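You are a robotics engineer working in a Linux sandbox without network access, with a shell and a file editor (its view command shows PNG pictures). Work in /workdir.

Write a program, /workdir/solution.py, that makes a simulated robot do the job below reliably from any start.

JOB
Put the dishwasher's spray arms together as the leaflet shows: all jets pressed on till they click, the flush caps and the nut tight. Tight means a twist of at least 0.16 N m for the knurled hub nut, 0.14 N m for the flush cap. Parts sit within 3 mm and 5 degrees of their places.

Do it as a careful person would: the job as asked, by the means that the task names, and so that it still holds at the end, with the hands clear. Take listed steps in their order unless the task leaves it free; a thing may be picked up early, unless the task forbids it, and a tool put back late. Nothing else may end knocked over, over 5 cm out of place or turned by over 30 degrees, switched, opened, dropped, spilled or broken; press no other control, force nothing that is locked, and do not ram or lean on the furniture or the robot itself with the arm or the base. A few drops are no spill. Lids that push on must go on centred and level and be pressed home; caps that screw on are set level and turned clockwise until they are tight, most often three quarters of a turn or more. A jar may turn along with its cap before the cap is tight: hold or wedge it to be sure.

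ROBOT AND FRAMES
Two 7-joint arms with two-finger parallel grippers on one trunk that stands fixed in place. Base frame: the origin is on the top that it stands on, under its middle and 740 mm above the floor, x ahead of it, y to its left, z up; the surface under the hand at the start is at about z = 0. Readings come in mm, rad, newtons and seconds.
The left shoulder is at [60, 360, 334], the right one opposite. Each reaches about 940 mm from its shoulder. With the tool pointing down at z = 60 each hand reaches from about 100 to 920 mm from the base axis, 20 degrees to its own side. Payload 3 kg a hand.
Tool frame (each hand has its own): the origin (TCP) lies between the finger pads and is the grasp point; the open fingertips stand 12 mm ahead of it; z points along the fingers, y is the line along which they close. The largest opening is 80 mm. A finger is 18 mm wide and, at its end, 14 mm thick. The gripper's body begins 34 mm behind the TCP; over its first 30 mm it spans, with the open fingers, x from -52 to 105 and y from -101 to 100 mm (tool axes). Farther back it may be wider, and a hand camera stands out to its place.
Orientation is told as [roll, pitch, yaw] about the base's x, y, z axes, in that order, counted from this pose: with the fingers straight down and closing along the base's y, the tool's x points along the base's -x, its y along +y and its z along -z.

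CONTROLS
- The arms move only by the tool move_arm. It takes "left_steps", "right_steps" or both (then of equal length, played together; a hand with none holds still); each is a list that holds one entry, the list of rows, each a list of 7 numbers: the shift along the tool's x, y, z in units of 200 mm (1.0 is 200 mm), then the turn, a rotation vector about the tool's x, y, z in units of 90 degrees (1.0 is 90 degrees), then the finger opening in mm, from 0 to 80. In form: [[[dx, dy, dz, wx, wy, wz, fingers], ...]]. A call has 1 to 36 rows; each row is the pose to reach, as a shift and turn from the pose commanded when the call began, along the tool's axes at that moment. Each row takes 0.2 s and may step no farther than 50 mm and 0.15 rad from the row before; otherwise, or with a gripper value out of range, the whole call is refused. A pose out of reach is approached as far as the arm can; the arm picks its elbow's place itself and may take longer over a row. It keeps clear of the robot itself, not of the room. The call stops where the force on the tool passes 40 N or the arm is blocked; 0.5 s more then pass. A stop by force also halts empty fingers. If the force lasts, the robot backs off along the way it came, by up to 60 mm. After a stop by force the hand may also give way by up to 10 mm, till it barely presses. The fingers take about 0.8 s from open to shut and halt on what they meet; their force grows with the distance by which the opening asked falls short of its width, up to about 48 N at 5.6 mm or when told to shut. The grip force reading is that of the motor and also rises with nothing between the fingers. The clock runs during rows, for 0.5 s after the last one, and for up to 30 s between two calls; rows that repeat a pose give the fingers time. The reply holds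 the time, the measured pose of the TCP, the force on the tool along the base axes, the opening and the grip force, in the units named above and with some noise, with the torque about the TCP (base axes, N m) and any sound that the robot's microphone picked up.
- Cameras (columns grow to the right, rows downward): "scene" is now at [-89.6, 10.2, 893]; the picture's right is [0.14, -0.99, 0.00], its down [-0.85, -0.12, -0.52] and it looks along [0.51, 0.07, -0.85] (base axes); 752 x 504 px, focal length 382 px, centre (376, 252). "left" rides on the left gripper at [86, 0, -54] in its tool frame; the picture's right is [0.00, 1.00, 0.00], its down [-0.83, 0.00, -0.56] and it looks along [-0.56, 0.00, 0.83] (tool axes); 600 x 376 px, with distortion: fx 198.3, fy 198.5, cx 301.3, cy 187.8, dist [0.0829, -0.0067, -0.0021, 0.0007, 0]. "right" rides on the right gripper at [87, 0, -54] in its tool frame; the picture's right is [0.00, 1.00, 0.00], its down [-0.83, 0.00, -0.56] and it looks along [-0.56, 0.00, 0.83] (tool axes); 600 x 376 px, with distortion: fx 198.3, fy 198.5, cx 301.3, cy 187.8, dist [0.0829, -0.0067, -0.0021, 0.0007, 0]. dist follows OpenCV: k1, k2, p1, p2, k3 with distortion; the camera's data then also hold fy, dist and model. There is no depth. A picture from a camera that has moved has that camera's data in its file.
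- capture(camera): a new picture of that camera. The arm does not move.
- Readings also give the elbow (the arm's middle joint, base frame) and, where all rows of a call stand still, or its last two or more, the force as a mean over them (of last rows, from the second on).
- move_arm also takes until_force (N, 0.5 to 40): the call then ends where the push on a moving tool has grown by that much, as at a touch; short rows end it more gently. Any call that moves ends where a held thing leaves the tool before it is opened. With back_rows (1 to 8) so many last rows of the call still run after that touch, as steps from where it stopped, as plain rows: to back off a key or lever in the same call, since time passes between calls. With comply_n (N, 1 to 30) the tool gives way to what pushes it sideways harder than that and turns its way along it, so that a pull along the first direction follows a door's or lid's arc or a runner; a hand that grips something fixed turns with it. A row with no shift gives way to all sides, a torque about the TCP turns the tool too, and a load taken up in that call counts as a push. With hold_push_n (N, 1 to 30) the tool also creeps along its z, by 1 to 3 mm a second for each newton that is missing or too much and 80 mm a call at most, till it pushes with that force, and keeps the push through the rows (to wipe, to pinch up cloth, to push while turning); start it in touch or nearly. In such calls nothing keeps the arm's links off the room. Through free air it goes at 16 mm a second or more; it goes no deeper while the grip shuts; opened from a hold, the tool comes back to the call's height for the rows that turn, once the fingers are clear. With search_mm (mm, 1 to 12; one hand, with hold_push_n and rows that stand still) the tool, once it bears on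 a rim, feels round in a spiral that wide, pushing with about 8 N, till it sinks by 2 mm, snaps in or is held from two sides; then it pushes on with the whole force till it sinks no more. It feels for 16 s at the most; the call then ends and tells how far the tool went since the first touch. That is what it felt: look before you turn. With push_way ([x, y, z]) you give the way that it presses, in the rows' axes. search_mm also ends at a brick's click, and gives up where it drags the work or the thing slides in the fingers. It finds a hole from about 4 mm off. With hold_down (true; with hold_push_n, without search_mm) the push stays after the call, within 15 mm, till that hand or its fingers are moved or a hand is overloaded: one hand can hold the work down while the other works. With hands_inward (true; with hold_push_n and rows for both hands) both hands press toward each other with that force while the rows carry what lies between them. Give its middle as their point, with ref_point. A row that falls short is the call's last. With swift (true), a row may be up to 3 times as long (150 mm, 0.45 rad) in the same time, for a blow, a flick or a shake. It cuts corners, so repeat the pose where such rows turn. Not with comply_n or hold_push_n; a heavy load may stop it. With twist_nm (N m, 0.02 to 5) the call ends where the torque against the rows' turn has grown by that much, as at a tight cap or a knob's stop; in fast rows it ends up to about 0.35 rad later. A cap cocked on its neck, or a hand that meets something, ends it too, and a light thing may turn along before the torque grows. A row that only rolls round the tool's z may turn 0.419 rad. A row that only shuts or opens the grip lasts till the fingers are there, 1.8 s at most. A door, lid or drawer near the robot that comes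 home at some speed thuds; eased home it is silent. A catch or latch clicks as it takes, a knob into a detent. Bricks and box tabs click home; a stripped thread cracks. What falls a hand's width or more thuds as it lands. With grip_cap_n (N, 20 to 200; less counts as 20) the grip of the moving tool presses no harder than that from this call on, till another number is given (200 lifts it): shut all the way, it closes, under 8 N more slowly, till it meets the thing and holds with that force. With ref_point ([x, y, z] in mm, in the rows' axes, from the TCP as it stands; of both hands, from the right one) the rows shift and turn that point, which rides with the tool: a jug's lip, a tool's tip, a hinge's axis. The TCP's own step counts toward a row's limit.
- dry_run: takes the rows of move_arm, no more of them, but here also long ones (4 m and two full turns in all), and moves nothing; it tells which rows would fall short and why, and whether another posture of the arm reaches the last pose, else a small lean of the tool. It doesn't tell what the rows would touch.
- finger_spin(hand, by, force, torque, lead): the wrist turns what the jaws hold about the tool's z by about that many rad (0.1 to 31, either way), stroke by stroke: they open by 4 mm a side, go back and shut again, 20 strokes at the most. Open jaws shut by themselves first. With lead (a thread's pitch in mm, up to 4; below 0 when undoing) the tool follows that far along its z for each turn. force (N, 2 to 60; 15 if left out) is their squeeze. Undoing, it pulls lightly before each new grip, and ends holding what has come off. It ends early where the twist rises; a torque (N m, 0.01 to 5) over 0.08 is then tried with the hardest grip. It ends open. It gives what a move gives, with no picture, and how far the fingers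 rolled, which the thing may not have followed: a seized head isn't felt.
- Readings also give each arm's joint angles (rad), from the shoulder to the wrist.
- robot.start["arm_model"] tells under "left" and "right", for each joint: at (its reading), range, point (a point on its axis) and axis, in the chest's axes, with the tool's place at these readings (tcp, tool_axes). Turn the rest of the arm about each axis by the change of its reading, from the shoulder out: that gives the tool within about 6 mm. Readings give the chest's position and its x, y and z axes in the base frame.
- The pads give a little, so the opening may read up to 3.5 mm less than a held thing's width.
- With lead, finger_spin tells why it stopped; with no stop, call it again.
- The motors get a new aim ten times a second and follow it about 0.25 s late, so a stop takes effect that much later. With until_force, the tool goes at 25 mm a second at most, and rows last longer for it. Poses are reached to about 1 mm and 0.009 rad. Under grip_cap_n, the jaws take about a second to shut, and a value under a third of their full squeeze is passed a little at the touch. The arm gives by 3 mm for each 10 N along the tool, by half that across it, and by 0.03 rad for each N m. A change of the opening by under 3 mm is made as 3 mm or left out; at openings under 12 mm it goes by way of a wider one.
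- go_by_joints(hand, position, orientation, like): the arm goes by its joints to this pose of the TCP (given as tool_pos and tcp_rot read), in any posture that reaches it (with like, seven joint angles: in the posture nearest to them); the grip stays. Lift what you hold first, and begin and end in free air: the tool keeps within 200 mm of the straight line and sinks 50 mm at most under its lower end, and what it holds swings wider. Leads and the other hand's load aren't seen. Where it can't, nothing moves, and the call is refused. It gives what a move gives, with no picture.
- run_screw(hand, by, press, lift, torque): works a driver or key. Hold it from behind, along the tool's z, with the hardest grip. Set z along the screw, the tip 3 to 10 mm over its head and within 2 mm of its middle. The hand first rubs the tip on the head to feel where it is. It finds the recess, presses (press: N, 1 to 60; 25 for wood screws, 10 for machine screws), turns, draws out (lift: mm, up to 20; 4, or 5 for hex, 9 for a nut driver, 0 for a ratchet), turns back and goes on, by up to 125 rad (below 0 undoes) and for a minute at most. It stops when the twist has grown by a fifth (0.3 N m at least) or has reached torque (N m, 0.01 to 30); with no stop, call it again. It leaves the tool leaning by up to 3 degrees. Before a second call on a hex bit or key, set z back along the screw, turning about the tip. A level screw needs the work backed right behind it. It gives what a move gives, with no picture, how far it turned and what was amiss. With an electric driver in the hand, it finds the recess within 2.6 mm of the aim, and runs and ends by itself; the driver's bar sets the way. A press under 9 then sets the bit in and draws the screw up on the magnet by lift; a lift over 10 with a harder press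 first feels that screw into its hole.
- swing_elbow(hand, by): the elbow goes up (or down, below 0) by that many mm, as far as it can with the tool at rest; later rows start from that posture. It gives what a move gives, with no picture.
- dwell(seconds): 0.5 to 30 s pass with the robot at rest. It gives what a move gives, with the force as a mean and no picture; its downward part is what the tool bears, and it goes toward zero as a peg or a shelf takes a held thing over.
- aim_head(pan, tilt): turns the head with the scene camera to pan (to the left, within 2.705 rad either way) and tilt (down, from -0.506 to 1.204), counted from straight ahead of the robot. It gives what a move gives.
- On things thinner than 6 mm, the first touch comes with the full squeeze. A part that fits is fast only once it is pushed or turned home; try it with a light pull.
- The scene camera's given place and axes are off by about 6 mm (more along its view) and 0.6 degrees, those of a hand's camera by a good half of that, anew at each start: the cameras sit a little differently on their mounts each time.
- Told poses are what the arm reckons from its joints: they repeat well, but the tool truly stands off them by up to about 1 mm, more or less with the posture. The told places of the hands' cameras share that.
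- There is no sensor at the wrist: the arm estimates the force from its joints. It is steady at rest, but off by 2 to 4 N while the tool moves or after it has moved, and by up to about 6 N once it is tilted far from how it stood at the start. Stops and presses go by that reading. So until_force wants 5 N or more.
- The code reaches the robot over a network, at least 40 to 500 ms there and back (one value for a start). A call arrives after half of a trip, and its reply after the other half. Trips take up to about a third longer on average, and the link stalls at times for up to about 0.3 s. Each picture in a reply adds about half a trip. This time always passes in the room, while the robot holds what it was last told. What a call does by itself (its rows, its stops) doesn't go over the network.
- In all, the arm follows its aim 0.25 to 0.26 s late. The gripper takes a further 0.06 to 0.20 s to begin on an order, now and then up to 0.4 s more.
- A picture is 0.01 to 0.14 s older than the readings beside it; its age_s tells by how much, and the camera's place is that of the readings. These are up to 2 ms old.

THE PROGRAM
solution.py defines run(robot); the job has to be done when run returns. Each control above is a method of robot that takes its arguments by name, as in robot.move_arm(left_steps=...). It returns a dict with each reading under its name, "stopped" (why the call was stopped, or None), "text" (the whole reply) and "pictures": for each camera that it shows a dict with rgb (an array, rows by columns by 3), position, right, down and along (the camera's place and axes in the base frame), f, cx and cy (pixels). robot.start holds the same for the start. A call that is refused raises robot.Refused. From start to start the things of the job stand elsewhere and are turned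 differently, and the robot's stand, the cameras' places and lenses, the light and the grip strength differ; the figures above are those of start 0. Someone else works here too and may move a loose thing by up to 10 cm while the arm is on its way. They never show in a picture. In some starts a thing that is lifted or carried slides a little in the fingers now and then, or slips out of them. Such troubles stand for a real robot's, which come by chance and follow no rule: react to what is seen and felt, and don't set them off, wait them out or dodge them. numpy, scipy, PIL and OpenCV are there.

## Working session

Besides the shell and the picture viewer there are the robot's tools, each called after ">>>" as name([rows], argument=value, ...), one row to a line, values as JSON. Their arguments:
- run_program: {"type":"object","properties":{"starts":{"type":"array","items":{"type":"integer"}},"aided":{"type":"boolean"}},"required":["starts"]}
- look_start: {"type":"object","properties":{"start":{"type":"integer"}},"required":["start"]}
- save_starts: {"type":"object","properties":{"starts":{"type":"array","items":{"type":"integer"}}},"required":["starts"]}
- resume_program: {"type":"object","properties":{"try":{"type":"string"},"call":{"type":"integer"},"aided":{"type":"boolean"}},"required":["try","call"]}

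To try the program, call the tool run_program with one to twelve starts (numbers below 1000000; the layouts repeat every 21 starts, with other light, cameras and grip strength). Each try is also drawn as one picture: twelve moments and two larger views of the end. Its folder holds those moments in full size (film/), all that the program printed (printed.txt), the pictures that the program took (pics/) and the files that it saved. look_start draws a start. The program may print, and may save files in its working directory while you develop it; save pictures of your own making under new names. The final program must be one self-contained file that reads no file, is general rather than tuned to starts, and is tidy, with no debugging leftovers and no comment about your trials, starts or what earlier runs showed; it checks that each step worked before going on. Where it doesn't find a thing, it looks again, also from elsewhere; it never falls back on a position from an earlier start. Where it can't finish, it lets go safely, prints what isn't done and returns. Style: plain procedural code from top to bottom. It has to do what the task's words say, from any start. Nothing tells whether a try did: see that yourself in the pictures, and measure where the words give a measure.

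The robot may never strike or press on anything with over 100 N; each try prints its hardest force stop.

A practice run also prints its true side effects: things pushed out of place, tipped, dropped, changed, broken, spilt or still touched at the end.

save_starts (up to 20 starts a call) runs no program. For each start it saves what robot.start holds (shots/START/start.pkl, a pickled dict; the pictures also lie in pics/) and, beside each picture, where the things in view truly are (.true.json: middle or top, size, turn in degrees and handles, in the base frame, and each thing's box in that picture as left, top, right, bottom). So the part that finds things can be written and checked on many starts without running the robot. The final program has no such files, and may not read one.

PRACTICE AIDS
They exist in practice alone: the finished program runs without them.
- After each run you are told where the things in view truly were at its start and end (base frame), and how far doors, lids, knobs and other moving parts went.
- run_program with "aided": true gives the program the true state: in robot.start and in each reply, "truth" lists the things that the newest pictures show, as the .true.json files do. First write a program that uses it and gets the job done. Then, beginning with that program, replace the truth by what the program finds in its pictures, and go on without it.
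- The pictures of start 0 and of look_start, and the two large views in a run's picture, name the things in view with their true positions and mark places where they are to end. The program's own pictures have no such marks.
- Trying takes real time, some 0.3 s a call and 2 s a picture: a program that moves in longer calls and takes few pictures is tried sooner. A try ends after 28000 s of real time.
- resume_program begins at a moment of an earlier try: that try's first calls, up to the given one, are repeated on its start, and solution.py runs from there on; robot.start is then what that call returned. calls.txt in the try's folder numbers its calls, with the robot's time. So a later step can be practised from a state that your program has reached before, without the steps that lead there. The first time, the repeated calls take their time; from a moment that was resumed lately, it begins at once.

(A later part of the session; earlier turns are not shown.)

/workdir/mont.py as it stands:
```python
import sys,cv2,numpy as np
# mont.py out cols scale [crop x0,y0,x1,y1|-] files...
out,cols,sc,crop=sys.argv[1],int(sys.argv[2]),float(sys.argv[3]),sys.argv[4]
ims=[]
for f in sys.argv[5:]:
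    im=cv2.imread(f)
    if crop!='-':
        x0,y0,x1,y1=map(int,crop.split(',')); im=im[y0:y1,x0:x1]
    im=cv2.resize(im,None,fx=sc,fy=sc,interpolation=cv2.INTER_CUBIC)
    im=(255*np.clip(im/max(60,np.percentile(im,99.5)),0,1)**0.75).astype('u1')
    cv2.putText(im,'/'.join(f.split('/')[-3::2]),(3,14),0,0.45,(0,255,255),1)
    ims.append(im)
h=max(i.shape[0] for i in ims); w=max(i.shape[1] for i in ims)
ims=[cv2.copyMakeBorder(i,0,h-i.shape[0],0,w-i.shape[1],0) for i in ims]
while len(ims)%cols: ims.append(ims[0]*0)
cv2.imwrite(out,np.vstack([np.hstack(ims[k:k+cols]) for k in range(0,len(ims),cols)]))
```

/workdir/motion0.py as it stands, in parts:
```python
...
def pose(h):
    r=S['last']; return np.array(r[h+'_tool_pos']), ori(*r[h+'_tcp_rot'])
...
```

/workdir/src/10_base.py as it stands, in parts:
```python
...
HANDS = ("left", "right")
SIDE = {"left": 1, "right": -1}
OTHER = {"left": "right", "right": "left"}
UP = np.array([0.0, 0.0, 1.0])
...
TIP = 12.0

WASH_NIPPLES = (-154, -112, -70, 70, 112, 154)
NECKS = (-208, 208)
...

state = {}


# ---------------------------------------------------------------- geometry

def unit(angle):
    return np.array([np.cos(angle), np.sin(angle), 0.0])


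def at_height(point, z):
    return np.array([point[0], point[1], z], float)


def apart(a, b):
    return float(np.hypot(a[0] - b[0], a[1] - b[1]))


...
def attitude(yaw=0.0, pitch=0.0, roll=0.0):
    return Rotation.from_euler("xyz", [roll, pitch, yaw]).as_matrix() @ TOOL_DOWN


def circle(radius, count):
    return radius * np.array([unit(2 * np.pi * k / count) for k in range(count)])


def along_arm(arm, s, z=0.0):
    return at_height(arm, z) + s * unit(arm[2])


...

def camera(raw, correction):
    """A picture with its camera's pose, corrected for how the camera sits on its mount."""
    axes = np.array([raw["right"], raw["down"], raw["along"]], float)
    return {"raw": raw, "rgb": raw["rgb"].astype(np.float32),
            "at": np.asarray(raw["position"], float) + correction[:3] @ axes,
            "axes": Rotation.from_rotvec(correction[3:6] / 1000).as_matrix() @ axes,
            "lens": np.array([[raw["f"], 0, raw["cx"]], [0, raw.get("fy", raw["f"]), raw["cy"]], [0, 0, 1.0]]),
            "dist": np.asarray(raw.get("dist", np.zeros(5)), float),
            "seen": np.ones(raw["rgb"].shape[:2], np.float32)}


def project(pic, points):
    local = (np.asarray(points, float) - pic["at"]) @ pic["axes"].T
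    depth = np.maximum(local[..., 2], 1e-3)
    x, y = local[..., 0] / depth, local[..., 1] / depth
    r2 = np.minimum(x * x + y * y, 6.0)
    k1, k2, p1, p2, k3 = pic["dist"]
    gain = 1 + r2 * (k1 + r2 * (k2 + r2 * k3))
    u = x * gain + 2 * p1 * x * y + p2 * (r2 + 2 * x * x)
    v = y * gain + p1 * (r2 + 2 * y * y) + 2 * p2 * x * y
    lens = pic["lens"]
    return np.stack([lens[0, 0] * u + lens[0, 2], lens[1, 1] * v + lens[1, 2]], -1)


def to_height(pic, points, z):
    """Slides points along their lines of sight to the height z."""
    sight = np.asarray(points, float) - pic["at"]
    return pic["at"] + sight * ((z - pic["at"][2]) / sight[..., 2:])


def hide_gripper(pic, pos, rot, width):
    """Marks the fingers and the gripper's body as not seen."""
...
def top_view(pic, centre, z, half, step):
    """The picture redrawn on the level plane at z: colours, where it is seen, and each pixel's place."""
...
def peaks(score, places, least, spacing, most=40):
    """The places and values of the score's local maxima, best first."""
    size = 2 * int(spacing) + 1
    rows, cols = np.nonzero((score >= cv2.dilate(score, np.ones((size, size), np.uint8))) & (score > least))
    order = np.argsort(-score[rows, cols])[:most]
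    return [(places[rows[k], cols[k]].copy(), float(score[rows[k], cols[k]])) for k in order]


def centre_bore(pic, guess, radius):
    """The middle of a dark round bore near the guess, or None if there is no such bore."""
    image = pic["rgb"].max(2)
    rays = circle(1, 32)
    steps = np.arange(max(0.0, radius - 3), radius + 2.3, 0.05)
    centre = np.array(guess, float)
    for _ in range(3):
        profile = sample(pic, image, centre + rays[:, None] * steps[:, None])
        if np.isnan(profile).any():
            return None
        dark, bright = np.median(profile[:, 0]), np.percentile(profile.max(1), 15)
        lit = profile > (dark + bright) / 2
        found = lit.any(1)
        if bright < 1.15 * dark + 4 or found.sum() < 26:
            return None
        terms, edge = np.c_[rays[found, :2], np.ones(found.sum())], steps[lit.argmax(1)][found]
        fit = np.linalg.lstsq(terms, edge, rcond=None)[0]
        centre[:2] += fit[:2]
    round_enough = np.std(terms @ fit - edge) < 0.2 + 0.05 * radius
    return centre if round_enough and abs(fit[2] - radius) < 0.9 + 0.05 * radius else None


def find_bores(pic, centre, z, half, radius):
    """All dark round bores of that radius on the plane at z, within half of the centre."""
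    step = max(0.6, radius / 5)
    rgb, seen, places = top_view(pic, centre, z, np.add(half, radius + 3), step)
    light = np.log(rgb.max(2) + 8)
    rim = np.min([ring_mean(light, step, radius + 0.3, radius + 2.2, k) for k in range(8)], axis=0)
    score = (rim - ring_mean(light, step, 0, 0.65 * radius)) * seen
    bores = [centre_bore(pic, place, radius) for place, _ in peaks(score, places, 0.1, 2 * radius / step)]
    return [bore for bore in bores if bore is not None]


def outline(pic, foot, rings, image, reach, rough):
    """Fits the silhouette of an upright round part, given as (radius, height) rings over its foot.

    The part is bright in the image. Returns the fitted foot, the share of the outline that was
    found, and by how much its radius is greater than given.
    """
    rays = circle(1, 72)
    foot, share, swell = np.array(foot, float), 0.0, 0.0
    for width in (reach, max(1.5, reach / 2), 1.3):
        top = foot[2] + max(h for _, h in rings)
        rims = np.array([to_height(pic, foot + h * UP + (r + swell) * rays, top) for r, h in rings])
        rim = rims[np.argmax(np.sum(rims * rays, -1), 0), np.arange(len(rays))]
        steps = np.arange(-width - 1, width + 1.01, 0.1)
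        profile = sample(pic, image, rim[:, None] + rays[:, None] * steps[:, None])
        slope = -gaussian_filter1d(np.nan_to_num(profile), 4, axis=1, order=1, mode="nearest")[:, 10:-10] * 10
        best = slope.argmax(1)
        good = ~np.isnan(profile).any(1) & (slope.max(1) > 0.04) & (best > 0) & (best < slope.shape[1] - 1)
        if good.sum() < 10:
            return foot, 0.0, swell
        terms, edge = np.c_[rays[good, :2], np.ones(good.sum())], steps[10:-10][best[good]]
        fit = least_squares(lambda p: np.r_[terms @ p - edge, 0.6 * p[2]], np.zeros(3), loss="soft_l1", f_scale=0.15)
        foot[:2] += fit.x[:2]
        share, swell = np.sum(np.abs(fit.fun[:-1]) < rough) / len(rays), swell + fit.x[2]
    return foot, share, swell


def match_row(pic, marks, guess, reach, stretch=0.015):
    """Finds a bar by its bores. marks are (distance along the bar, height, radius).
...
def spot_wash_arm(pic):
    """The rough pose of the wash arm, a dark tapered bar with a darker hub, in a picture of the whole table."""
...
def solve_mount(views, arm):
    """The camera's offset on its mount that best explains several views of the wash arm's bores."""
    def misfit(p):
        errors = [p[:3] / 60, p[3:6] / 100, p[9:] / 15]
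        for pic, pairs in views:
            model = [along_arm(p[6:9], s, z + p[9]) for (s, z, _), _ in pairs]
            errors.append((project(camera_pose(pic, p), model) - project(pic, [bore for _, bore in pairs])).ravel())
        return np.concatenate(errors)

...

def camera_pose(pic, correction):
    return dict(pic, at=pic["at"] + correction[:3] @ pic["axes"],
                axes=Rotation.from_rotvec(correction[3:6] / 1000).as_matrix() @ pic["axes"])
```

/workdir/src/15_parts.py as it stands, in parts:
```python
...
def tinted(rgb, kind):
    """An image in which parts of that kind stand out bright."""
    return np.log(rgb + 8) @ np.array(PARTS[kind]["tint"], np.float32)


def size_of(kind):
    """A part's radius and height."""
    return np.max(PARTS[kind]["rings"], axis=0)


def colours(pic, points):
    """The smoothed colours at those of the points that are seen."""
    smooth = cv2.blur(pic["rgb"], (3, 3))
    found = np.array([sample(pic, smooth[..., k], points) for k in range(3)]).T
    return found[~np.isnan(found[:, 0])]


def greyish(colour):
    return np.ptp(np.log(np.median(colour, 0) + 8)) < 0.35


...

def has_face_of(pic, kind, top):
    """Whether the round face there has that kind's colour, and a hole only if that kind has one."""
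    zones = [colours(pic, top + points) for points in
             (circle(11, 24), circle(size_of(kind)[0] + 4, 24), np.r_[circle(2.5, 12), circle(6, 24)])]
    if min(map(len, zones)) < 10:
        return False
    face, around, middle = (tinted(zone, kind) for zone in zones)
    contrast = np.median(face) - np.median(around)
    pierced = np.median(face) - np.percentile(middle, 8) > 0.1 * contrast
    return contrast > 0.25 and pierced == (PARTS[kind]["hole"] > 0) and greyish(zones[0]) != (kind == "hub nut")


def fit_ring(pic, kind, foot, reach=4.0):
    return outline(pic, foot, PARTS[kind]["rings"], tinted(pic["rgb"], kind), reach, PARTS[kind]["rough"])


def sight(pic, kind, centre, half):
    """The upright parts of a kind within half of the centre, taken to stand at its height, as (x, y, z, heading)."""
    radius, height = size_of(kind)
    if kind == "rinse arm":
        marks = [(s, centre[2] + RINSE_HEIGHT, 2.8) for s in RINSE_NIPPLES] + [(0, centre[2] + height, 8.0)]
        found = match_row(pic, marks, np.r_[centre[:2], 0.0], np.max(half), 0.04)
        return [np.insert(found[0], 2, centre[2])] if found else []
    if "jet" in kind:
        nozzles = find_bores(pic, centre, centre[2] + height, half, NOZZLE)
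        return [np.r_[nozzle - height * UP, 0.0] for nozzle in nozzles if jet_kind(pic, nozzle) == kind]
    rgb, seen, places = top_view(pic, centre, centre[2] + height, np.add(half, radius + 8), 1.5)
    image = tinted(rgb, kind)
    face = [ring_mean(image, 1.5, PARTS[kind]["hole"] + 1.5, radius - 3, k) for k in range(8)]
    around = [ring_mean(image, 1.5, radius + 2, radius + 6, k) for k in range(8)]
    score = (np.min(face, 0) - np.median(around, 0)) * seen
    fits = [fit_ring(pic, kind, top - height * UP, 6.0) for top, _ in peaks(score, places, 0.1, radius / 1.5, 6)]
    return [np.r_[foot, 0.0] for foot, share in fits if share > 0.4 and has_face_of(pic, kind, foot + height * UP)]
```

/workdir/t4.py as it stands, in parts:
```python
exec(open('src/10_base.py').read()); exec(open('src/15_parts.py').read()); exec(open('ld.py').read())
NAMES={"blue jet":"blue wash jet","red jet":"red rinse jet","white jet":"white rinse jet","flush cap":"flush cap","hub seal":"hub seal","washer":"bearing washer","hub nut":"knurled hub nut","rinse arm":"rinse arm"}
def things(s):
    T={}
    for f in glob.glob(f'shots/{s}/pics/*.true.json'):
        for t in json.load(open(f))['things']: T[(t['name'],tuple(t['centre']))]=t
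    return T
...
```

```bash
cd /workdir; python3 - <<'E'
s=open('src/10_base.py').read()
a=s.index('WASH_NIPPLES ='); b=s.index('state = {}')
s=s[:a]+'''LEVEL = np.zeros(3)
TRAVEL = 110.0
REACH = 770.0

WASH_NIPPLES, NECKS, RINSE_NIPPLES = (-154, -112, -70, 70, 112, 154), (-208, 208), (-124, -72, 72, 124)
BAR_TOP, NIPPLE_TOP, NECK_TOP, SPINDLE_TOP, STUD_TOP = 20.0, 27.5, 28.5, 50.0, 68.0
RINSE_HEIGHT, NOZZLE, BORE = 23.5, 2.3, 2.8
SUPPORTS, TRAY_RIM = (0.0, 4.0, 12.0), 11.0

# rings: silhouette as (radius, height); tint: mix of log colours in which the part is bright;
# tips: fingertip height over its foot when gripped; width: opening when gripped; side: hand that usually finds it
DARK, BRIGHT = (-1 / 3,) * 3, (1 / 3,) * 3
PARTS = {
    "blue jet": {"rings": ((10.5, 0), (10.5, 11), (4.5, 17)), "tint": (-1, 0, 1), "tips": 4.5, "width": 19.7, "side": "left"},
    "white jet": {"rings": ((9, 0), (9, 11), (4.5, 17)), "tint": BRIGHT, "tips": 4.5, "width": 16.8, "side": "left"},
    "red jet": {"rings": ((9, 0), (9, 11), (4.5, 17)), "tint": (1, -1, 0), "tips": 4.5, "width": 16.8, "side": "left"},
    "flush cap": {"rings": ((15.7, 0), (15.7, 6), (14.7, 13), (13.7, 14)), "hole": 0, "tint": DARK, "tips": 3.0, "width": 30.5,
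                  "side": "right"},
    "hub seal": {"rings": ((17.6, 0), (17.6, 4)), "hole": 8.4, "tint": DARK, "tips": 0.0, "width": 32.0, "side": "right"},
    "rinse arm": {"rings": ((20, 0), (20, 16)), "tips": 8.5, "width": 39.6, "side": "right"},
    "washer": {"rings": ((15, 0), (15, 4)), "hole": 8, "tint": BRIGHT, "tips": 0.0, "width": 29.2, "side": "right"},
    "hub nut": {"rings": ((13, 0), (16.2, 6.5), (16.2, 14)), "hole": 4.2, "tint": (0.5, 0.5, -1), "tips": 4.0, "width": 32.7,
                "side": "right"},
}

'''+s[b:]
s=s.replace('''state = {}
''','''state = {}


class Setback(Exception):
    """A step did not go as planned."""
''')
a=s.index('def camera(raw'); b=s.index('def project(')
s=s[:a]+'''def camera(raw):
    return {"rgb": raw["rgb"].astype(np.float32), "seen": np.ones(raw["rgb"].shape[:2], np.float32),
            "at": np.array(raw["position"], float), "axes": np.array([raw["right"], raw["down"], raw["along"]], float),
            "lens": (raw["f"], raw.get("fy", raw["f"]), raw["cx"], raw["cy"]), "dist": raw.get("dist", np.zeros(5))}


def remounted(pic, mount):
    """The picture with its camera shifted (mm) and turned (mrad) along the camera's own axes."""
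    return dict(pic, at=pic["at"] + mount[:3] @ pic["axes"], axes=Rotation.from_rotvec(mount[3:6] / 1000).as_matrix() @ pic["axes"])


'''+s[b:]
s=s.replace('''    lens = pic["lens"]
    return np.stack([lens[0, 0] * u + lens[0, 2], lens[1, 1] * v + lens[1, 2]], -1)''','''    fx, fy, cx, cy = pic["lens"]
    return np.stack([fx * u + cx, fy * v + cy], -1)''')
s=s[:s.index('\n\ndef camera_pose')].replace('camera_pose(pic, p)','remounted(pic, p)')
s=s.replace('def outline(pic, foot, rings, image, reach, rough):','def outline(pic, foot, rings, image, reach):').replace('< rough)','< 0.7)')
s=s.replace('''def centre_bore(pic, guess, radius):
    """The middle of a dark round bore near the guess, or None if there is no such bore."""
    image = pic["rgb"].max(2)
''','''def centre_bore(pic, image, guess, radius):
    """The middle of a dark round bore near the guess, or None if there is no such bore."""
''')
s=s.replace('''    bores = [centre_bore(pic, place, radius) for''','''    image = pic["rgb"].max(2)
    bores = [centre_bore(pic, image, place, radius) for''')
open('src/10_base.py','w').write(s)

s=open('src/15_parts.py').read()
a=s.index('def has_face_of'); b=s.index('def sight(')
s=s[:a]+'''def fit_ring(pic, kind, foot, reach=6.0):
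    return outline(pic, foot, PARTS[kind]["rings"], tinted(pic["rgb"], kind), reach)


def is_ring(pic, kind, foot, share, swell):
    """Whether a fitted outline has that kind's size and colour. A cap must also be told from the seal."""
    radius, height = size_of(kind)
    top = foot + height * UP
    zones = [colours(pic, top + points) for points in (circle(11, 24), circle(radius + 4, 24), circle(5, 24))]
    if share < 0.5 or not -2.5 < swell < 1.5 or min(map(len, zones)) < 10:
        return False
    face, around, middle = (tinted(zone, kind) for zone in zones)
    contrast = np.median(face) - np.median(around)
    if kind == "flush cap":
        pierced = np.median(face) - np.percentile(middle, 8) > 0.15 * contrast
        if pierced or fit_ring(pic, "hub seal", top - 4 * UP)[1] > share:
            return False
    return contrast > 0.15 and greyish(zones[0]) != (kind == "hub nut")


'''+s[b:]
s=s.replace('(s, centre[2] + RINSE_HEIGHT, 2.8)','(s, centre[2] + RINSE_HEIGHT, BORE)')
s=s.replace('''    fits = [fit_ring(pic, kind, top - height * UP, 6.0) for top, _ in peaks(score, places, 0.1, radius / 1.5, 6)]
    return [np.r_[foot, 0.0] for foot, share in fits if share > 0.4 and has_face_of(pic, kind, foot + height * UP)]
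''','''    fits = [fit_ring(pic, kind, top - height * UP) for top, _ in peaks(score, places, 0.08, radius / 1.5, 6)]
    return [np.r_[fit[0], 0.0] for fit in fits if is_ring(pic, kind, *fit)]


def triangulate(kind, sightings):
    """The foot of a part seen as (picture, spot) from several places, and by how much the lines of sight miss it."""
    height = size_of(kind)[1]
    terms, sides = [], []
    for pic, spot in sightings:
        ray = spot[:3] + height * UP - pic["at"]
        slope, weight = ray[:2] / ray[2], 150 / np.linalg.norm(ray)
        terms.append(weight * np.c_[np.eye(2), -slope])
        sides.append(weight * (spot[:2] - slope * spot[2]))
    terms, sides = np.concatenate(terms), np.concatenate(sides)
    foot = np.linalg.lstsq(terms, sides, rcond=None)[0]
    return foot, np.abs(terms @ foot - sides).max()


def clutter(pic, centre, half):
    """The sharpest change of brightness on a level patch: small on a bare top, large at any edge."""
    rgb, seen, _ = top_view(pic, centre, centre[2], np.add(half, 3), 1.0)
    light = cv2.GaussianBlur(np.log(rgb.mean(2) + 8), (0, 0), 1.2)
    return np.where(seen, np.hypot(*np.gradient(light)), 1.0)[3:-3, 3:-3].max()
''')
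open('src/15_parts.py','w').write(s)
E
cat > src/20_motion.py <<'E'


# ---------------------------------------------------------------- moving

def tool(hand):
    """The hand's measured place and its angles (yaw, pitch, roll)."""
    reply = state["reply"]
    return np.array(reply[hand + "_tool_pos"]) - state[hand]["rise"] * UP, np.array(reply[hand + "_tcp_rot"][::-1])


def opening(hand):
    return state["reply"][hand + "_gripper_width"]


def send(robot, rows, **options):
    """Plays, for each hand named, rows of (shift, turn) in its tool's axes at the opening last asked for."""
    steps = {hand + "_steps": [[np.r_[np.divide(shift, 200), np.divide(turn, np.pi / 2), state[hand]["width"]].tolist()
                                for shift, turn in rows[hand]]] for hand in rows}
    state["reply"] = robot.move_arm(**steps, **options)
    for hand in rows:
        load = state[hand]["load"]
        if load and opening(hand) < 0.6 * PARTS[load["kind"]]["width"]:
            state[hand]["load"], state["last seen"][load["kind"]] = None, tool(hand)[0]
            raise Setback(f"the {load['kind']} slipped out of the fingers")
    return state["reply"]


def fingers(robot, hand, width, **options):
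    state[hand]["width"] = width
    send(robot, {hand: [(LEVEL, LEVEL)]}, **options)


def sink(robot, depths):
    """Moves each hand named straight down by its depth, in one row."""
    return send(robot, {hand: [(attitude(*tool(hand)[1]).T @ (-depth * UP), LEVEL)] for hand, depth in depths.items()})


def twist(robot, hand, angle, lead=0.0, **options):
    """Turns the tool clockwise about its own axis while it follows a thread of that lead."""
    count = int(abs(angle) / 0.41) + 1
    turns = [angle * k / count * UP for k in range(1, count + 1)]
    return send(robot, {hand: [(turn * lead / (2 * np.pi), turn) for turn in turns]}, **options)


def glide(robot, hand, place, angles, stride, **options):
    """Moves in a straight line toward a pose, in rows no longer than the stride."""
    start, turned = tool(hand)
    count = int(max(np.linalg.norm(place - start) / stride, np.abs(angles - turned).sum() / 0.14)) + 1
    poses = [(start + (place - start) * k / count, turned + (angles - turned) * k / count) for k in range(1, count + 1)]
    for first in range(0, count, 34):
        here, axes = tool(hand)[0], attitude(*tool(hand)[1])
        rows = [(axes.T @ (p - here), Rotation.from_matrix(axes.T @ attitude(*a)).as_rotvec()) for p, a in poses[first:first + 34]]
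        if send(robot, {hand: rows}, **options)["stopped"]:
            break


def go(robot, hand, place, angles=LEVEL):
    glide(robot, hand, place, angles, 42.0)
    if state["reply"]["stopped"] or np.linalg.norm(tool(hand)[0] - place) > 6:
        raise Setback(f"the {hand} hand did not get to {np.round(place)}: {state['reply']['stopped'] or 'out of reach'}")


def lift(robot, hand):
    place, angles = tool(hand)
    if place[2] < TRAVEL - 20:
        go(robot, hand, at_height(place, TRAVEL), angles)


def travel(robot, hand, place, angles=LEVEL):
    """Goes to a pose by way of the travel height."""
    lift(robot, hand)
    if np.linalg.norm(tool(hand)[0] - place) > 3 or np.abs(tool(hand)[1] - angles).max() > 0.03:
        go(robot, hand, at_height(place, max(place[2], TRAVEL - 15)), angles)


def park(robot, hand):
    travel(robot, hand, np.array([330, state["arm"][1] + 380 * SIDE[hand], 220]))


def settle(robot, hand, place, angles):
    """Corrects what the joints' friction has left over of a move to this pose."""
    for _ in range(4):
        if apart(tool(hand)[0], place) < 0.35 and abs(tool(hand)[0][2] - place[2]) < 1.0:
            break
        go(robot, hand, place, angles)


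def lower(robot, hand, place, angles, slack=1.5, stride=4.5):
    """Lowers the tool gently toward a pose and tells how far above it the tool came to rest.

    A touch more than slack above the pose is tried again more slowly, since the force reading can mislead.
    """
    while True:
        before = tool(hand)[0][2]
        glide(robot, hand, place, angles, stride, until_force=7)
        short = tool(hand)[0][2] - place[2]
        if short < slack or before - tool(hand)[0][2] < 1.0:
            return short
        stride = 2.0


def look(robot, hand):
    """A new picture of the hand's camera."""
    pic = remounted(camera(robot.capture(camera=hand)["pictures"][hand]), state[hand]["mount"])
    pic["at"] -= state[hand]["rise"] * UP
    place, angles = tool(hand)
    hide_gripper(pic, place, attitude(*angles), opening(hand))
    return pic
E
cat > src/30_handling.py <<'E'


# ---------------------------------------------------------------- the wash arm

def wash_marks():
    """The dark bores that the wash arm shows by now, as (distance along it, height, radius)."""
    nipples = [(s, BAR_TOP + 17, NOZZLE) if ("blue jet", s) in state["on"] else (s, NIPPLE_TOP, BORE) for s in WASH_NIPPLES]
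    return nipples + [(s, NECK_TOP, 7.9) for s in NECKS if ("flush cap", s) not in state["on"]]


def survey_table(robot):
    """Takes the wash arm's rough pose from the head camera, with the hands out of its view."""
    for hand in HANDS:
        if not state[hand]["holds arm"]:
            park(robot, hand)
    state["arm"] = spot_wash_arm(camera(robot.capture(camera="scene")["pictures"]["scene"]))


def locate_arm(robot, hand, s, stretch=0.015):
    """Looks at the wash arm from over the place s along it. Returns the picture and the bores seen, by their place."""
    misses = 0
    for _ in range(7):
        over = along_arm(state["arm"], s * (misses != 1), TRAVEL + 50 * (misses == 1))
        travel(robot, hand, over)
        pic = look(robot, hand)
        found = match_row(pic, wash_marks(), state["arm"], 115, stretch)
        if found:
            state["arm"] = found[0]
            if misses != 1 and apart(along_arm(state["arm"], s), over) < 8:
                return pic, {mark[0]: bore for mark, bore in found[1]}
        misses = 0 if found else misses + 1
        if misses == 2:
            survey_table(robot)
    raise Setback("the wash arm is not to be seen")


def calibrate(robot, hand):
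    """Finds how the hand's camera sits on its mount, by looking at the wash arm's bores from several sides."""
    park(robot, OTHER[hand])
    state[hand].update(mount=np.zeros(6), rise=0.0, width=32)
    locate_arm(robot, hand, 110 * SIDE[hand], stretch=0.15)
    target, pics = along_arm(state["arm"], 110 * SIDE[hand], 26), []
    for angles in ((0, 0, 0), (-1.3, 0, 0), (0, 0, -0.43), (0, 0.52, 0), (0, 0, 0.43), (1.3, 0, 0), (0, -0.35, 0)):
        go(robot, hand, target - attitude(*angles) @ [-9, 0, 88], np.array(angles, float))
        pics.append(look(robot, hand))
    mount, arm = np.zeros(6), state["arm"]
    for stretch in (0.15, 0.03):
        matches = [(pic, match_row(pic, wash_marks(), arm, 30, stretch)) for pic in (remounted(pic, mount) for pic in pics)]
        views = [(pic, match[1]) for pic, match in matches if match]
        if len(views) < 6:
            raise Setback("too few views show the wash arm")
        change, arm, rise, misfit = solve_mount(views, arm)
        mount += change
    if misfit > 0.6:
        raise Setback("the views of the wash arm do not agree")
    state[hand].update(mount=mount, rise=rise)
    state["arm"] = arm


def hold_arm(robot, hand):
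    """Grips the wash arm by its end, so that it cannot turn."""
    s = 208 * SIDE[hand]
    state[hand]["width"] = 56
    locate_arm(robot, hand, s)
    angles = np.array([state["arm"][2] - np.pi * (s > 0), 0, 0])
    travel(robot, hand, along_arm(state["arm"], s, TRAVEL - 15), angles)
    for z in (50, TIP + 3):
        if lower(robot, hand, along_arm(state["arm"], s, z), angles) > 3:
            raise Setback("something is in the way beside the wash arm")
        settle(robot, hand, along_arm(state["arm"], s, z), angles)
    fingers(robot, hand, 0, grip_cap_n=200)
    state[hand]["holds arm"] = True
    if not 35 < opening(hand) < 43:
        raise Setback("the grip missed the wash arm")


# ---------------------------------------------------------------- fetching and placing

def reaches(hand, place):
    return apart(place, (60, 360 * SIDE[hand])) < REACH


def search(robot, hand, kind):
    """Looks for a loose part, first where its kind was last seen and then all over the table.

    Returns the hand that found it, if possible the given one, and two sightings of it.
    """
    middle, last = state["arm"][1], state["last seen"][kind]
    grid = [(x, middle + y) for x in (290, 400, 530) for y in (-480, -340, -170, 0, 170, 340, 500)]
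    for x, y in [(min(last[0], 530), last[1])] + sorted(grid, key=lambda point: apart(point, last) + 200 * (point[0] < 300)):
        finder = hand if SIDE[hand] * (y - middle) > -200 and reaches(hand, (x, y)) else OTHER[hand]
        park(robot, OTHER[finder])
        state[finder]["width"] = 2 * size_of(kind)[0] + 8
        travel(robot, finder, np.array([x, y, 130.0]))
        first = look(robot, finder)
        spots = [spot for spot in sight(first, kind, np.array([x + 30, y, 4.0]), (140, 130)) if reaches(finder, spot)]
        if not spots:
            continue
        go(robot, finder, np.array([x, y - 60 * SIDE[finder], 130.0]))
        second = look(robot, finder)
        for spot in sorted(spots, key=lambda spot: apart(spot, (x, y))):
            for again in sight(second, kind, spot[:3], 10):
                foot, miss = triangulate(kind, [(first, spot), (second, again)])
                if miss < 1.5 and -4 < foot[2] < (7.5 if "jet" in kind else 15.5):
                    state["last seen"][kind] = foot
                    return finder, [(first, spot), (second, again)]
    raise Setback(f"no loose {kind} is to be seen")


def look_closer(robot, hand, kind, sightings, foot):
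    """Adds a sighting of the part from where the hand is now; returns its foot, on the support nearest in height."""
    pic = look(robot, hand)
    spots = [spot for spot in sight(pic, kind, foot, 8) if apart(spot, foot) < 8]
    if spots:
        sightings.append((pic, spots[0]))
        foot, miss = triangulate(kind, sightings)
    if not spots or miss > 2.0:
        raise Setback(f"the {kind} is no longer where it was seen")
    support = min(SUPPORTS, key=lambda z: abs(z - foot[2]))
    z, height = support if abs(support - foot[2]) < 2.2 else foot[2], size_of(kind)[1]
    steepest, spot = sightings[2]
    return to_height(steepest, spot[:3] + height * UP, z + height) - height * UP


def pick(robot, hand, kind, sightings):
    """Grips the sighted part from above and lifts it."""
    part, (radius, height) = PARTS[kind], size_of(kind)
    foot = triangulate(kind, sightings)[0]
    travel(robot, hand, at_height(foot, 95))
    foot = look_closer(robot, hand, kind, sightings, foot)
    angles, tips = np.array([sightings[2][1][3], 0, 0]), foot[2] + part["tips"]
    if "jet" in kind and max(clutter(sightings[2][0], at_height(foot, 7) + [0, side * (radius + 12), 0], (10, 7)) for side in (-1, 1)) > 0.06:
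        tips = TRAY_RIM + 1.2
    above = at_height(foot, foot[2] + height + TIP + 8)
    if lower(robot, hand, above, angles) > 3:
        raise Setback(f"something is in the way over the {kind}")
    settle(robot, hand, above, angles)
    if kind != "rinse arm":
        foot = look_closer(robot, hand, kind, sightings, foot)
    for tips in (tips, TRAY_RIM + 1.2):
        if lower(robot, hand, at_height(foot, tips + TIP), angles, stride=3.0) > 1.5:
            sink(robot, {hand: -1.0})
        if tool(hand)[0][2] - TIP > foot[2] + max(0.75 * height, 2.5):
            raise Setback(f"the fingers cannot get down beside the {kind}")
        fingers(robot, hand, 0, grip_cap_n=20 if height < 6 else 200)
        if abs(opening(hand) - part["width"]) < (5 if kind == "hub seal" else 2):
            state[hand]["load"] = {"kind": kind, "offset": (foot - tool(hand)[0]) * [1, 0, 1], "home": foot}
            return lift(robot, hand)
        too_wide = opening(hand) > part["width"]
        fingers(robot, hand, 2 * radius + 8)
        if not too_wide:
            break
    raise Setback(f"the grip missed the {kind}")


def let_go(robot, hand):
    """Opens the fingers a little and lifts the hand off."""
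    state[hand].update({"load": None, "holds arm": False})
    if state[hand]["width"] < opening(hand) - 5:
        fingers(robot, hand, min(80, opening(hand) + 8))
    lift(robot, hand)


def set_down(robot, hand, foot):
    """Sets the held part down at that place."""
    load = state[hand]["load"]
    place = foot - load["offset"]
    travel(robot, hand, at_height(place, TRAVEL))
    lower(robot, hand, place + 10 * UP, LEVEL)
    lower(robot, hand, place - 1.5 * UP, LEVEL, slack=5, stride=2.0)
    state["last seen"][load["kind"]] = foot
    let_go(robot, hand)


def free_spot():
    """A place on the table in front of the wash arm that both hands reach."""
    return along_arm(state["arm"], -140) - [110, 0, 0]


def fetch(robot, hand, kind):
    """Gets a part into that hand; one that lies out of its reach is passed on by way of the table."""
    finder, sightings = search(robot, hand, kind)
    pick(robot, finder, kind, sightings)
    if finder != hand:
        set_down(robot, finder, free_spot())
        fetch(robot, hand, kind)


def check_load(pic, hand):
    """Makes sure by the picture that the part still sits in the fingers as it was gripped."""
    load = state[hand]["load"]
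    kind, (place, angles) = load["kind"], tool(hand)
    foot = place + load["offset"]
    if kind == "rinse arm":
        foot = foot - 72 * unit(angles[0])
        seen = find_bores(pic, foot, foot[2] + RINSE_HEIGHT, 8, BORE)
    elif "jet" in kind:
        seen = find_bores(pic, foot, foot[2] + size_of(kind)[1], 8, NOZZLE)
    else:
        seen = [fit_ring(pic, kind, foot)[0]]
    return seen[0][:2] - foot[:2] if seen else None


def slip_on(robot, hand, seat, entry, play, yaw=0.0):
    """Lowers the held part over the pin whose top is at the height entry, till its foot is within play of the seat."""
    offset, angles = state[hand]["load"]["offset"], np.array([yaw, 0, 0])
    above = at_height(seat, entry + 2.5) - offset
    if lower(robot, hand, above, angles) < 2.5:
        settle(robot, hand, above, angles)
    if lower(robot, hand, seat - offset, angles, slack=play, stride=2.0) > play:
        send(robot, {hand: [(LEVEL, LEVEL)] * 2}, hold_push_n=8, search_mm=3)
        if lower(robot, hand, at_height(tool(hand)[0], seat[2] - offset[2]), angles, slack=play, stride=2.0) > play:
            raise Setback(f"the {state[hand]['load']['kind']} does not go on")


def feel_top(robot, hand, top, width):
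    """Touches a part from above with the fingertips that far apart; tells how much higher than top it is."""
    state[hand]["width"] = width
    travel(robot, hand, at_height(top, TRAVEL))
    lower(robot, hand, top + (TIP + 6) * UP, LEVEL)
    return lower(robot, hand, top + (TIP - 4) * UP, LEVEL, slack=5, stride=1.5) - 4


def press(robot, hand, shares):
    """Presses down harder and harder till it snaps; each hand named travels its share. Tells whether it snapped."""
    depth, snapped = 0.0, False
    while not snapped and depth < 18 and state["reply"][hand + "_wrist_force"][2] < 34:
        step = 1.5 if depth else 4.0
        reply = sink(robot, {name: step * share for name, share in shares.items()})
        depth, snapped = depth + step, "snap" in str(reply.get("heard"))
        if reply["stopped"]:
            return snapped
    sink(robot, {name: -depth * share for name, share in shares.items()})
    return snapped
E
cat > src/40_steps.py <<'E'


# ---------------------------------------------------------------- the steps of the leaflet

def press_jet_home(robot, kind, s, seat, shares):
    """Presses a jet onto its nipple: in the grip if it is held, and else or thereafter with the shut fingertips."""
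    top, snapped = seat + size_of(kind)[1] * UP, False
    if state["left"]["load"]:
        slip_on(robot, "left", seat + UP, seat[2] + 7.5, 2.0)
        state["on"].add((kind, s))
        snapped = press(robot, "left", shares)
        let_go(robot, "left")
    if not snapped:
        if feel_top(robot, "left", top, 0) < -3:
            state["on"].discard((kind, s))
            raise Setback("there is no jet on the nipple")
        snapped = press(robot, "left", shares) or tool("left")[0][2] - TIP < top[2] + 0.4
        lift(robot, "left")
    if not snapped:
        raise Setback("the jet has not clicked")


def fit_blue_jet(robot, s):
    if ("blue jet", s) not in state["on"]:
        fetch(robot, "left", "blue jet")
    pic, bores = locate_arm(robot, "left", s)
    if state["left"]["load"]:
        check_load(pic, "left")
    press_jet_home(robot, "blue jet", s, at_height(bores.get(s, along_arm(state["arm"], s)), BAR_TOP), {"left": 1.0})
    if s not in locate_arm(robot, "left", s)[1]:
        raise Setback("the jet is not seen on its nipple")


def put_on(robot, hand, kind, s, rest, entry):
    """Puts a part loosely on the neck or the hub at s, where its foot is to rest at that height."""
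    height = size_of(kind)[1]
    if (kind, s) not in state["on"]:
        fetch(robot, hand, kind)
        pic, bores = locate_arm(robot, hand, s)
        check_load(pic, hand)
        seat = at_height(bores.get(s, along_arm(state["arm"], s)), rest + 1.0 * (height < 6))
        slip_on(robot, hand, seat, entry, 2.0, yaw=(state["arm"][2] - np.pi / 2) * (kind == "rinse arm"))
        state["on"].add((kind, s))
        let_go(robot, hand)
    locate_arm(robot, hand, s)
    excess = feel_top(robot, hand, along_arm(state["arm"], s, rest + height), 18)
    if excess < -2.5:
        state["on"].discard((kind, s))
    if abs(excess) > 1.8:
        raise Setback(f"its top is {excess:.1f} mm off the height it should have")
    lift(robot, hand)


def twist_tight(robot, hand, rest):
    """Turns on in small steps till the twist, over its reading at rest, shows the thread's end. Tells whether it did."""
    most = 0.0
    for _ in range(16):
        most = max(most, twist(robot, hand, 0.07)[hand + "_torque"][2] - rest)
        if most > 0.48:
            break
    return most > 0.35


def tighten(robot, hand, kind, s, seat, lead, turns):
    """Screws a part down to its seat, stroke by stroke, while the other hand holds the wash arm."""
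    part, height, stroke = PARTS[kind], size_of(kind)[1], 3.4
    park(robot, hand)
    hold_arm(robot, OTHER[hand])
    state[hand]["width"] = part["width"] + 11
    locate_arm(robot, hand, s)
    place, wound = along_arm(state["arm"], s, seat + 6 + TIP), np.array([2.9 if hand == "right" else 0.5, 0, 0])
    if lower(robot, hand, place, LEVEL) > 2:
        raise Setback("the fingers cannot get down beside it")
    settle(robot, hand, place, LEVEL)
    turned, resists, tight = 0.0, False, False
    while not tight:
        if turned > 2 * np.pi * (turns + 1.5):
            raise Setback("it turns without getting tight")
        twist(robot, hand, tool(hand)[1][0] - wound[0])
        settle(robot, hand, place, wound)
        rest = state["reply"][hand + "_torque"][2]
        fingers(robot, hand, 0, grip_cap_n=200)
        if abs(opening(hand) - part["width"]) > 2.5:
            raise Setback("the grip missed it")
        if resists:
            tight, resists = twist_tight(robot, hand, rest), False
        else:
            resists = bool(twist(robot, hand, stroke, lead, twist_nm=0.4)["stopped"])
        turned += wound[0] - tool(hand)[1][0]
        fingers(robot, hand, part["width"] + 11)
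    twist(robot, hand, tool(hand)[1][0])
    lift(robot, hand)
    excess = feel_top(robot, hand, at_height(place, seat + height), 18)
    if excess > 1.5:
        raise Setback(f"it is stuck {excess:.1f} mm over its seat")
    lift(robot, hand)
    let_go(robot, OTHER[hand])


def fit_rinse_jet(robot, kind, s):
    """The rinse arm rocks on its hub, so the right hand backs its other end while the left one presses."""
    if (kind, s) not in state["on"]:
        fetch(robot, "left", kind)
    park(robot, "right")
    locate_arm(robot, "left", 0)
    rinse, seat_z = state["arm"] - [0, 0, np.pi / 2], 48.0
    nipple = along_arm(rinse, s, seat_z + (17 if (kind, s) in state["on"] else 7.5))
    travel(robot, "left", at_height(nipple, 125))
    far = -124 * np.sign(s)
    lean = np.array([0, 0, 0.45])
    backing = along_arm(rinse, far + 2 * np.sign(far), seat_z + (17 if ("red jet", far) in state["on"] else 7.5)) + [0, 7.4, 17.2]
    state["right"]["width"] = 0
    go(robot, "right", backing + [0, -250, 50], lean)
    go(robot, "right", backing + [0, 0, 25], lean)
    pic = look(robot, "left")
    bores = find_bores(pic, nipple, nipple[2], 8, NOZZLE if (kind, s) in state["on"] else BORE)
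    if not bores:
        raise Setback("the nipple is not where it should be")
    if state["left"]["load"]:
        check_load(pic, "left")
    rinse[2] += (bores[0] - nipple) @ unit(rinse[2] + np.pi / 2) / s
    backing += along_arm(rinse, far) - along_arm(state["arm"] - [0, 0, np.pi / 2], far)
    if lower(robot, "right", backing, lean) > 3:
        raise Setback("the right hand cannot get down on the rinse arm")
    press_jet_home(robot, kind, s, along_arm(rinse, s, seat_z), {"left": 1.0, "right": abs(s) / 126})
    go(robot, "right", backing + [0, 0, 40], lean)
    go(robot, "right", backing + [0, -250, 50], lean)
    go(robot, "left", at_height(nipple, 125))
    if not sight(look(robot, "left"), kind, along_arm(rinse, s, seat_z), 4):
        raise Setback("the jet is not seen on its nipple")


# ---------------------------------------------------------------- the job

def tidy_up(robot):
    """Sets down what the hands carry, lets go of the wash arm and gets both hands clear."""
    for _ in range(3):
        try:
            for hand in HANDS:
                lift(robot, hand) if state[hand]["load"] else let_go(robot, hand)
            for hand in HANDS:
                load = state[hand]["load"]
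                if load:
                    park(robot, OTHER[hand])
                    set_down(robot, hand, free_spot() if "jet" in load["kind"] else load["home"])
            return
        except (Setback, robot.Refused) as trouble:
            print(f"while clearing the hands: {trouble}")


def attempt(robot, name, step, *details):
    """Does a step, starting it afresh after each setback. Tells whether it got done."""
    for _ in range(8):
        try:
            step(robot, *details)
            return True
        except (Setback, robot.Refused) as trouble:
            print(f"{name}: {trouble}")
            tidy_up(robot)
    return False


def plan():
    """The steps in the leaflet's order, as (name, function, its arguments)."""
    steps = [(f"calibrate the {hand} camera", calibrate, hand) for hand in ("right", "left")]
    steps += [(f"press on the blue jet at {s} mm", fit_blue_jet, s) for s in WASH_NIPPLES]
    for hand, s in zip(("right", "left"), NECKS):
        steps += [(f"put on the {hand} flush cap", put_on, hand, "flush cap", s, 24.0, NECK_TOP),
                  (f"tighten the {hand} flush cap", tighten, hand, "flush cap", s, BAR_TOP, 2.0, 2.0)]
    steps += [(f"put on the {kind}", put_on, "right", kind, 0, rest, entry) for kind, rest, entry in
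              (("hub seal", 28.0, SPINDLE_TOP), ("rinse arm", 32.0, SPINDLE_TOP), ("washer", 48.0, SPINDLE_TOP), ("hub nut", 60.0, STUD_TOP))]
    steps += [("tighten the hub nut", tighten, "right", "hub nut", 0, 52.0, 1.25, 6.4)]
    steps += [(f"press on the {kind} at {s} mm", fit_rinse_jet, kind, s) for kind, s in
              (("white jet", -72), ("white jet", 72), ("red jet", 124), ("red jet", -124))]
    return steps


def begin(robot):
    arm = spot_wash_arm(camera(robot.start["pictures"]["scene"]))
    state.update({"reply": robot.start, "arm": arm, "on": set(),
                  "last seen": {kind: (400, arm[1] + 340 * SIDE[part["side"]]) for kind, part in PARTS.items()}})
    for hand in HANDS:
        state[hand] = {"width": 80, "mount": np.zeros(6), "rise": 0.0, "load": None, "holds arm": False}


def run(robot):
    begin(robot)
    steps = plan()
    while steps and attempt(robot, *steps[0]):
        steps.pop(0)
    attempt(robot, "clear the hands", lambda robot: [park(robot, hand) for hand in HANDS])
    print("Not done: " + "; ".join(step[0] for step in steps) if steps else "The spray arms are assembled.")
E
cat > src/90_debug.py <<'E'


# ---- DEBUG (not part of the final program)
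import pickle as _pickle, time as _time, traceback as _tb, copy as _copy
np.set_printoptions(suppress=True, precision=2, linewidth=220)
LOG = []; DBG = {'calls': 0, 'truth': None}
NAMES={"blue jet":"blue wash jet","red jet":"red rinse jet","white jet":"white rinse jet","flush cap":"flush cap","hub seal":"hub seal","washer":"bearing washer","hub nut":"knurled hub nut","rinse arm":"rinse arm"}
def _t(): return f"[{state['reply']['t']:7.1f} #{DBG['calls']}]"
def _short(v):
    if isinstance(v, dict): return '{..}' if 'rgb' in v or len(v) > 4 else str({k: _short(x) for k, x in v.items()})
    if isinstance(v, np.ndarray): return str(v.round(2))
    if isinstance(v, (list, tuple)): return '(' + ','.join(_short(x) for x in v) + ')'
    if isinstance(v, float): return f'{v:.2f}'
    return '' if hasattr(v, 'move_arm') else str(v)
def _trace(name, post=None):
    f = globals()[name]
    def g(*a, **k):
        r = f(*a, **k)
        print(_t(), name, ' '.join(_short(x) for x in a)[:110], '->', _short(r)[:150], post(*a) if post else '')
        return r
    globals()[name] = g
def _hand(*a):
    h = [x for x in a if isinstance(x, str) and x in HANDS][0]; r = state['reply']
    return f"p={tool(h)[0].round(1)} F={r[h+'_wrist_force']} Tz={r[h+'_torque'][2]} w={opening(h)} gf={r[h+'_gripper_force']}"
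for _n in ('lower', 'fingers', 'feel_top', 'press', 'twist_tight'): _trace(_n, _hand)
for _n in ('triangulate', 'clutter', 'check_load', 'look_closer', 'solve_mount'): _trace(_n)
_trace('locate_arm', lambda *a: f"arm={state['arm'][:2].round(1)} {np.degrees(state['arm'][2]):.1f}")
class _Spy:
    def __init__(s, robot): s._r = robot; s.start = robot.start; s.Refused = robot.Refused
    def move_arm(s, **k):
        r = s._r.move_arm(**k); DBG['calls'] += 1
        extra = {a: r.get(a) for a in ('stopped', 'heard') if r.get(a)}
        if 'search_mm' in k: extra['text'] = r['text'][-300:]
        if extra and not ('until_force' in k and 'as much as was asked' in str(r.get('stopped')) and not r.get('heard')):
            h = [h for h in HANDS if h + '_steps' in k][0]
            print(f"[{r['t']:7.1f} #{DBG['calls']}] EVENT", str(extra)[:260], r[h + '_tool_pos'], r[h + '_wrist_force'], r[h + '_gripper_width'])
        return r
    def capture(s, camera):
        r = s._r.capture(camera=camera); DBG['calls'] += 1; DBG['truth'] = r.get('truth')
        if camera in HANDS:
            p, a = tool(camera); st = state[camera]
            LOG.append(dict(hand=camera, place=p, angles=a, width=opening(camera), mount=st['mount'].copy(), dz=st['rise'], call=DBG['calls'], tag=DBG.get('step'), truth=r.get('truth'), load=st['load'], arm=state['arm'].copy(), on=set(state['on'])))
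            if st['load'] and r.get('truth'):
                c = [t for t in r['truth'] if t['name'] == NAMES[st['load']['kind']]]
                c = min(c, key=lambda t: np.linalg.norm(np.array(t['centre']) - p), default=None)
                if c: print(_t(), 'HELD', c['name'], 'true-assumed', (np.r_[c['centre'][:2], c['foot_top_z'][0]] - p - st['load']['offset']).round(1), 'tilt', c['tilt'])
        return r
    def __getattr__(s, n): return getattr(s._r, n)
_attempt = attempt
def attempt(robot, name, step, *details):
    DBG['step'] = name
    print(_t(), '=====', name, f'(cpu {_time.process_time():.0f})')
    SAVED[name] = (DBG['calls'], _copy.deepcopy({k: v for k, v in state.items() if k != 'reply'}))
    _pickle.dump(LOG, open('log.pkl', 'wb')); _pickle.dump(SAVED, open('saved.pkl', 'wb'))
    return _attempt(robot, name, step, *details)
SAVED = {}
_run = run
def run(robot):
    try: _run(_Spy(robot))
    except Exception: _tb.print_exc(); print(_tb.format_exc())
    _pickle.dump(LOG, open('log.pkl', 'wb'))
E
cat > build.sh <<'E'
#!/bin/bash
cd /workdir; cat src/10_base.py src/15_parts.py src/20_motion.py src/30_handling.py src/40_steps.py > core.py
if [ "$1" = final ]; then cp core.py solution.py; else cat core.py src/90_debug.py $1 > solution.py; fi
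python3 -m pyflakes solution.py 2>/dev/null; python3 -c "import ast;ast.parse(open('/workdir/solution.py').read())"; wc -l solution.py
E
chmod +x build.sh; ./build.sh
cat > ld.py <<'E'
import pickle,glob,lib0,time,sys,json
def loadrun(d,mounts=True):
    log=pickle.load(open(d+'/log.pkl','rb'))
    files=sorted(f for f in glob.glob(d+'/pics/*.png') if 'scene' not in f and '/000_' not in f)
    files.sort(key=lambda f:int(f.split('/')[-1].split('_')[0]))
    for e,f in zip(log,files): e['file']=f
    return [e for e in log if 'file' in e]
def mk(e,mount=None):
    pic=remounted(camera(lib0.load(e['file'])),e['mount'] if mount is None else mount)
    pic['at'][2]-=e.get('dz',0)
    hide_gripper(pic,e['place'],attitude(*e['angles']),e['width']); return pic
np.set_printoptions(suppress=True,precision=2,linewidth=200)
E
sed -i "1s/.*/exec(open('core.py').read()); exec(open('ld.py').read())/" t4.py; python3 t4.py "flush cap" "hub seal" washer "hub nut"
```

```text
978 solution.py
flush cap hit 23 err [0.99 0.23] [0.82 1.13] t 0.1
   miss 2 [(8, '029_right', [-36.0, 58.0]), (15, '029_right', [-44.0, 53.0])]
   false 0 []
hub seal hit 9 err [0.49 0.38] [0.77 1.21] t 0.08
   miss 3 [(8, '027_right', [-56.0, 55.0]), (12, '026_right', [-31.0, 47.0]), (15, '027_right', [-65.0, 53.0])]
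   false 36 [(3, '028_right', [527.0, -265.0]), (3, '028_right', [586.0, -269.0]), (3, '031_right', [526.0, -268.0]), (3, '031_right', [583.0, -271.0]), (3, '/094_left', [508.0, 344.0]), (8, '022_right', [513.0, -415.0]), (8, '022_right', [442.0, -251.0]), (8, '029_right', [573.0, -409.0]), (8, '029_right', [513.0, -411.0]), (8, '031_right', [573.0, -413.0]), (8, '031_right', [513.0, -415.0]), (8, '034_right', [570.0, -413.0]), (8, '034_right', [512.0, -415.0]), (8, '/097_left', [466.0, 172.0])]
washer hit 12 err [0.9  0.18] [0.88 1.38] t 0.09
   miss 0 []
   false 0 []
hub nut hit 29 err [0.43 0.25] [0.87 1.28] t 0.05
   miss 1 [(16, '027_right', [76.0, 43.0])]
   false 0 []
```

```bash
cd /workdir; python3 mont.py v/a.png 3 1 - runs/012_start8/pics/027_right.png runs/012_start8/pics/029_right.png runs/012_start12/pics/026_right.png runs/012_start15/pics/027_right.png runs/012_start15/pics/029_right.png runs/012_start16/pics/027_right.png; python3 - <<'E'
exec(open('t4.py').read().split("if __name__")[0])
for s,n,kind in ((8,'027','hub seal'),(12,'026','hub seal'),(15,'027','hub seal'),(8,'029','flush cap'),(15,'029','flush cap'),(16,'027','hub nut')):
    e=[e for e in loadrun(f'runs/012_start{s}') if '/'+n in e['file']][0]; pic=mk(e)
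    for t in things(s).values():
        if t['name']==NAMES[kind]:
            h=size_of(kind)[1]; c=np.r_[t['centre'][:2],t['foot_top_z'][1]]
            c=to_height(pic,c,4+h)-h*UP; f=fit_ring(pic,kind,c); print(s,kind,c,f,is_ring(pic,kind,*f),sight(pic,kind,c,10))
E
```

```text
8 hub seal [ 339.36 -415.5     4.  ] (array([ 340.52, -417.46,    4.  ]), np.float64(0.875), np.float64(0.7515870661069509)) True []
12 hub seal [ 363.54 -261.96    4.  ] (array([ 364.43, -261.52,    4.  ]), np.float64(0.9305555555555556), np.float64(0.7441744796530676)) True [array([ 364.42, -261.53,    4.  ,    0.  ])]
15 hub seal [ 329.38 -357.73    4.  ] (array([ 328.76, -356.36,    4.  ]), np.float64(0.875), np.float64(0.6420814396834457)) True []
8 flush cap [ 510. -412.    4.] (array([ 511.67, -412.76,    4.  ]), np.float64(0.9583333333333334), np.float64(0.0877664962243766)) True []
8 flush cap [ 568. -410.    4.] (array([ 569.91, -410.87,    4.  ]), np.float64(0.9861111111111112), np.float64(-0.18592369420517604)) True [array([ 569.91, -410.87,    4.  ,    0.  ])]
15 flush cap [ 500. -360.    4.] (array([ 499.57, -357.67,    4.  ]), np.float64(1.0), np.float64(-0.14790316829528805)) True []
15 flush cap [ 558. -360.    4.] (array([ 557.4 , -357.94,    4.  ]), np.float64(0.9305555555555556), np.float64(-0.5976132790153588)) True [array([ 557.4 , -357.94,    4.  ,    0.  ])]
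16 hub nut [ 472. -371.    4.] (array([ 474.25, -372.28,    4.  ]), np.float64(0.6388888888888888), np.float64(-2.991331642056385)) False []
```

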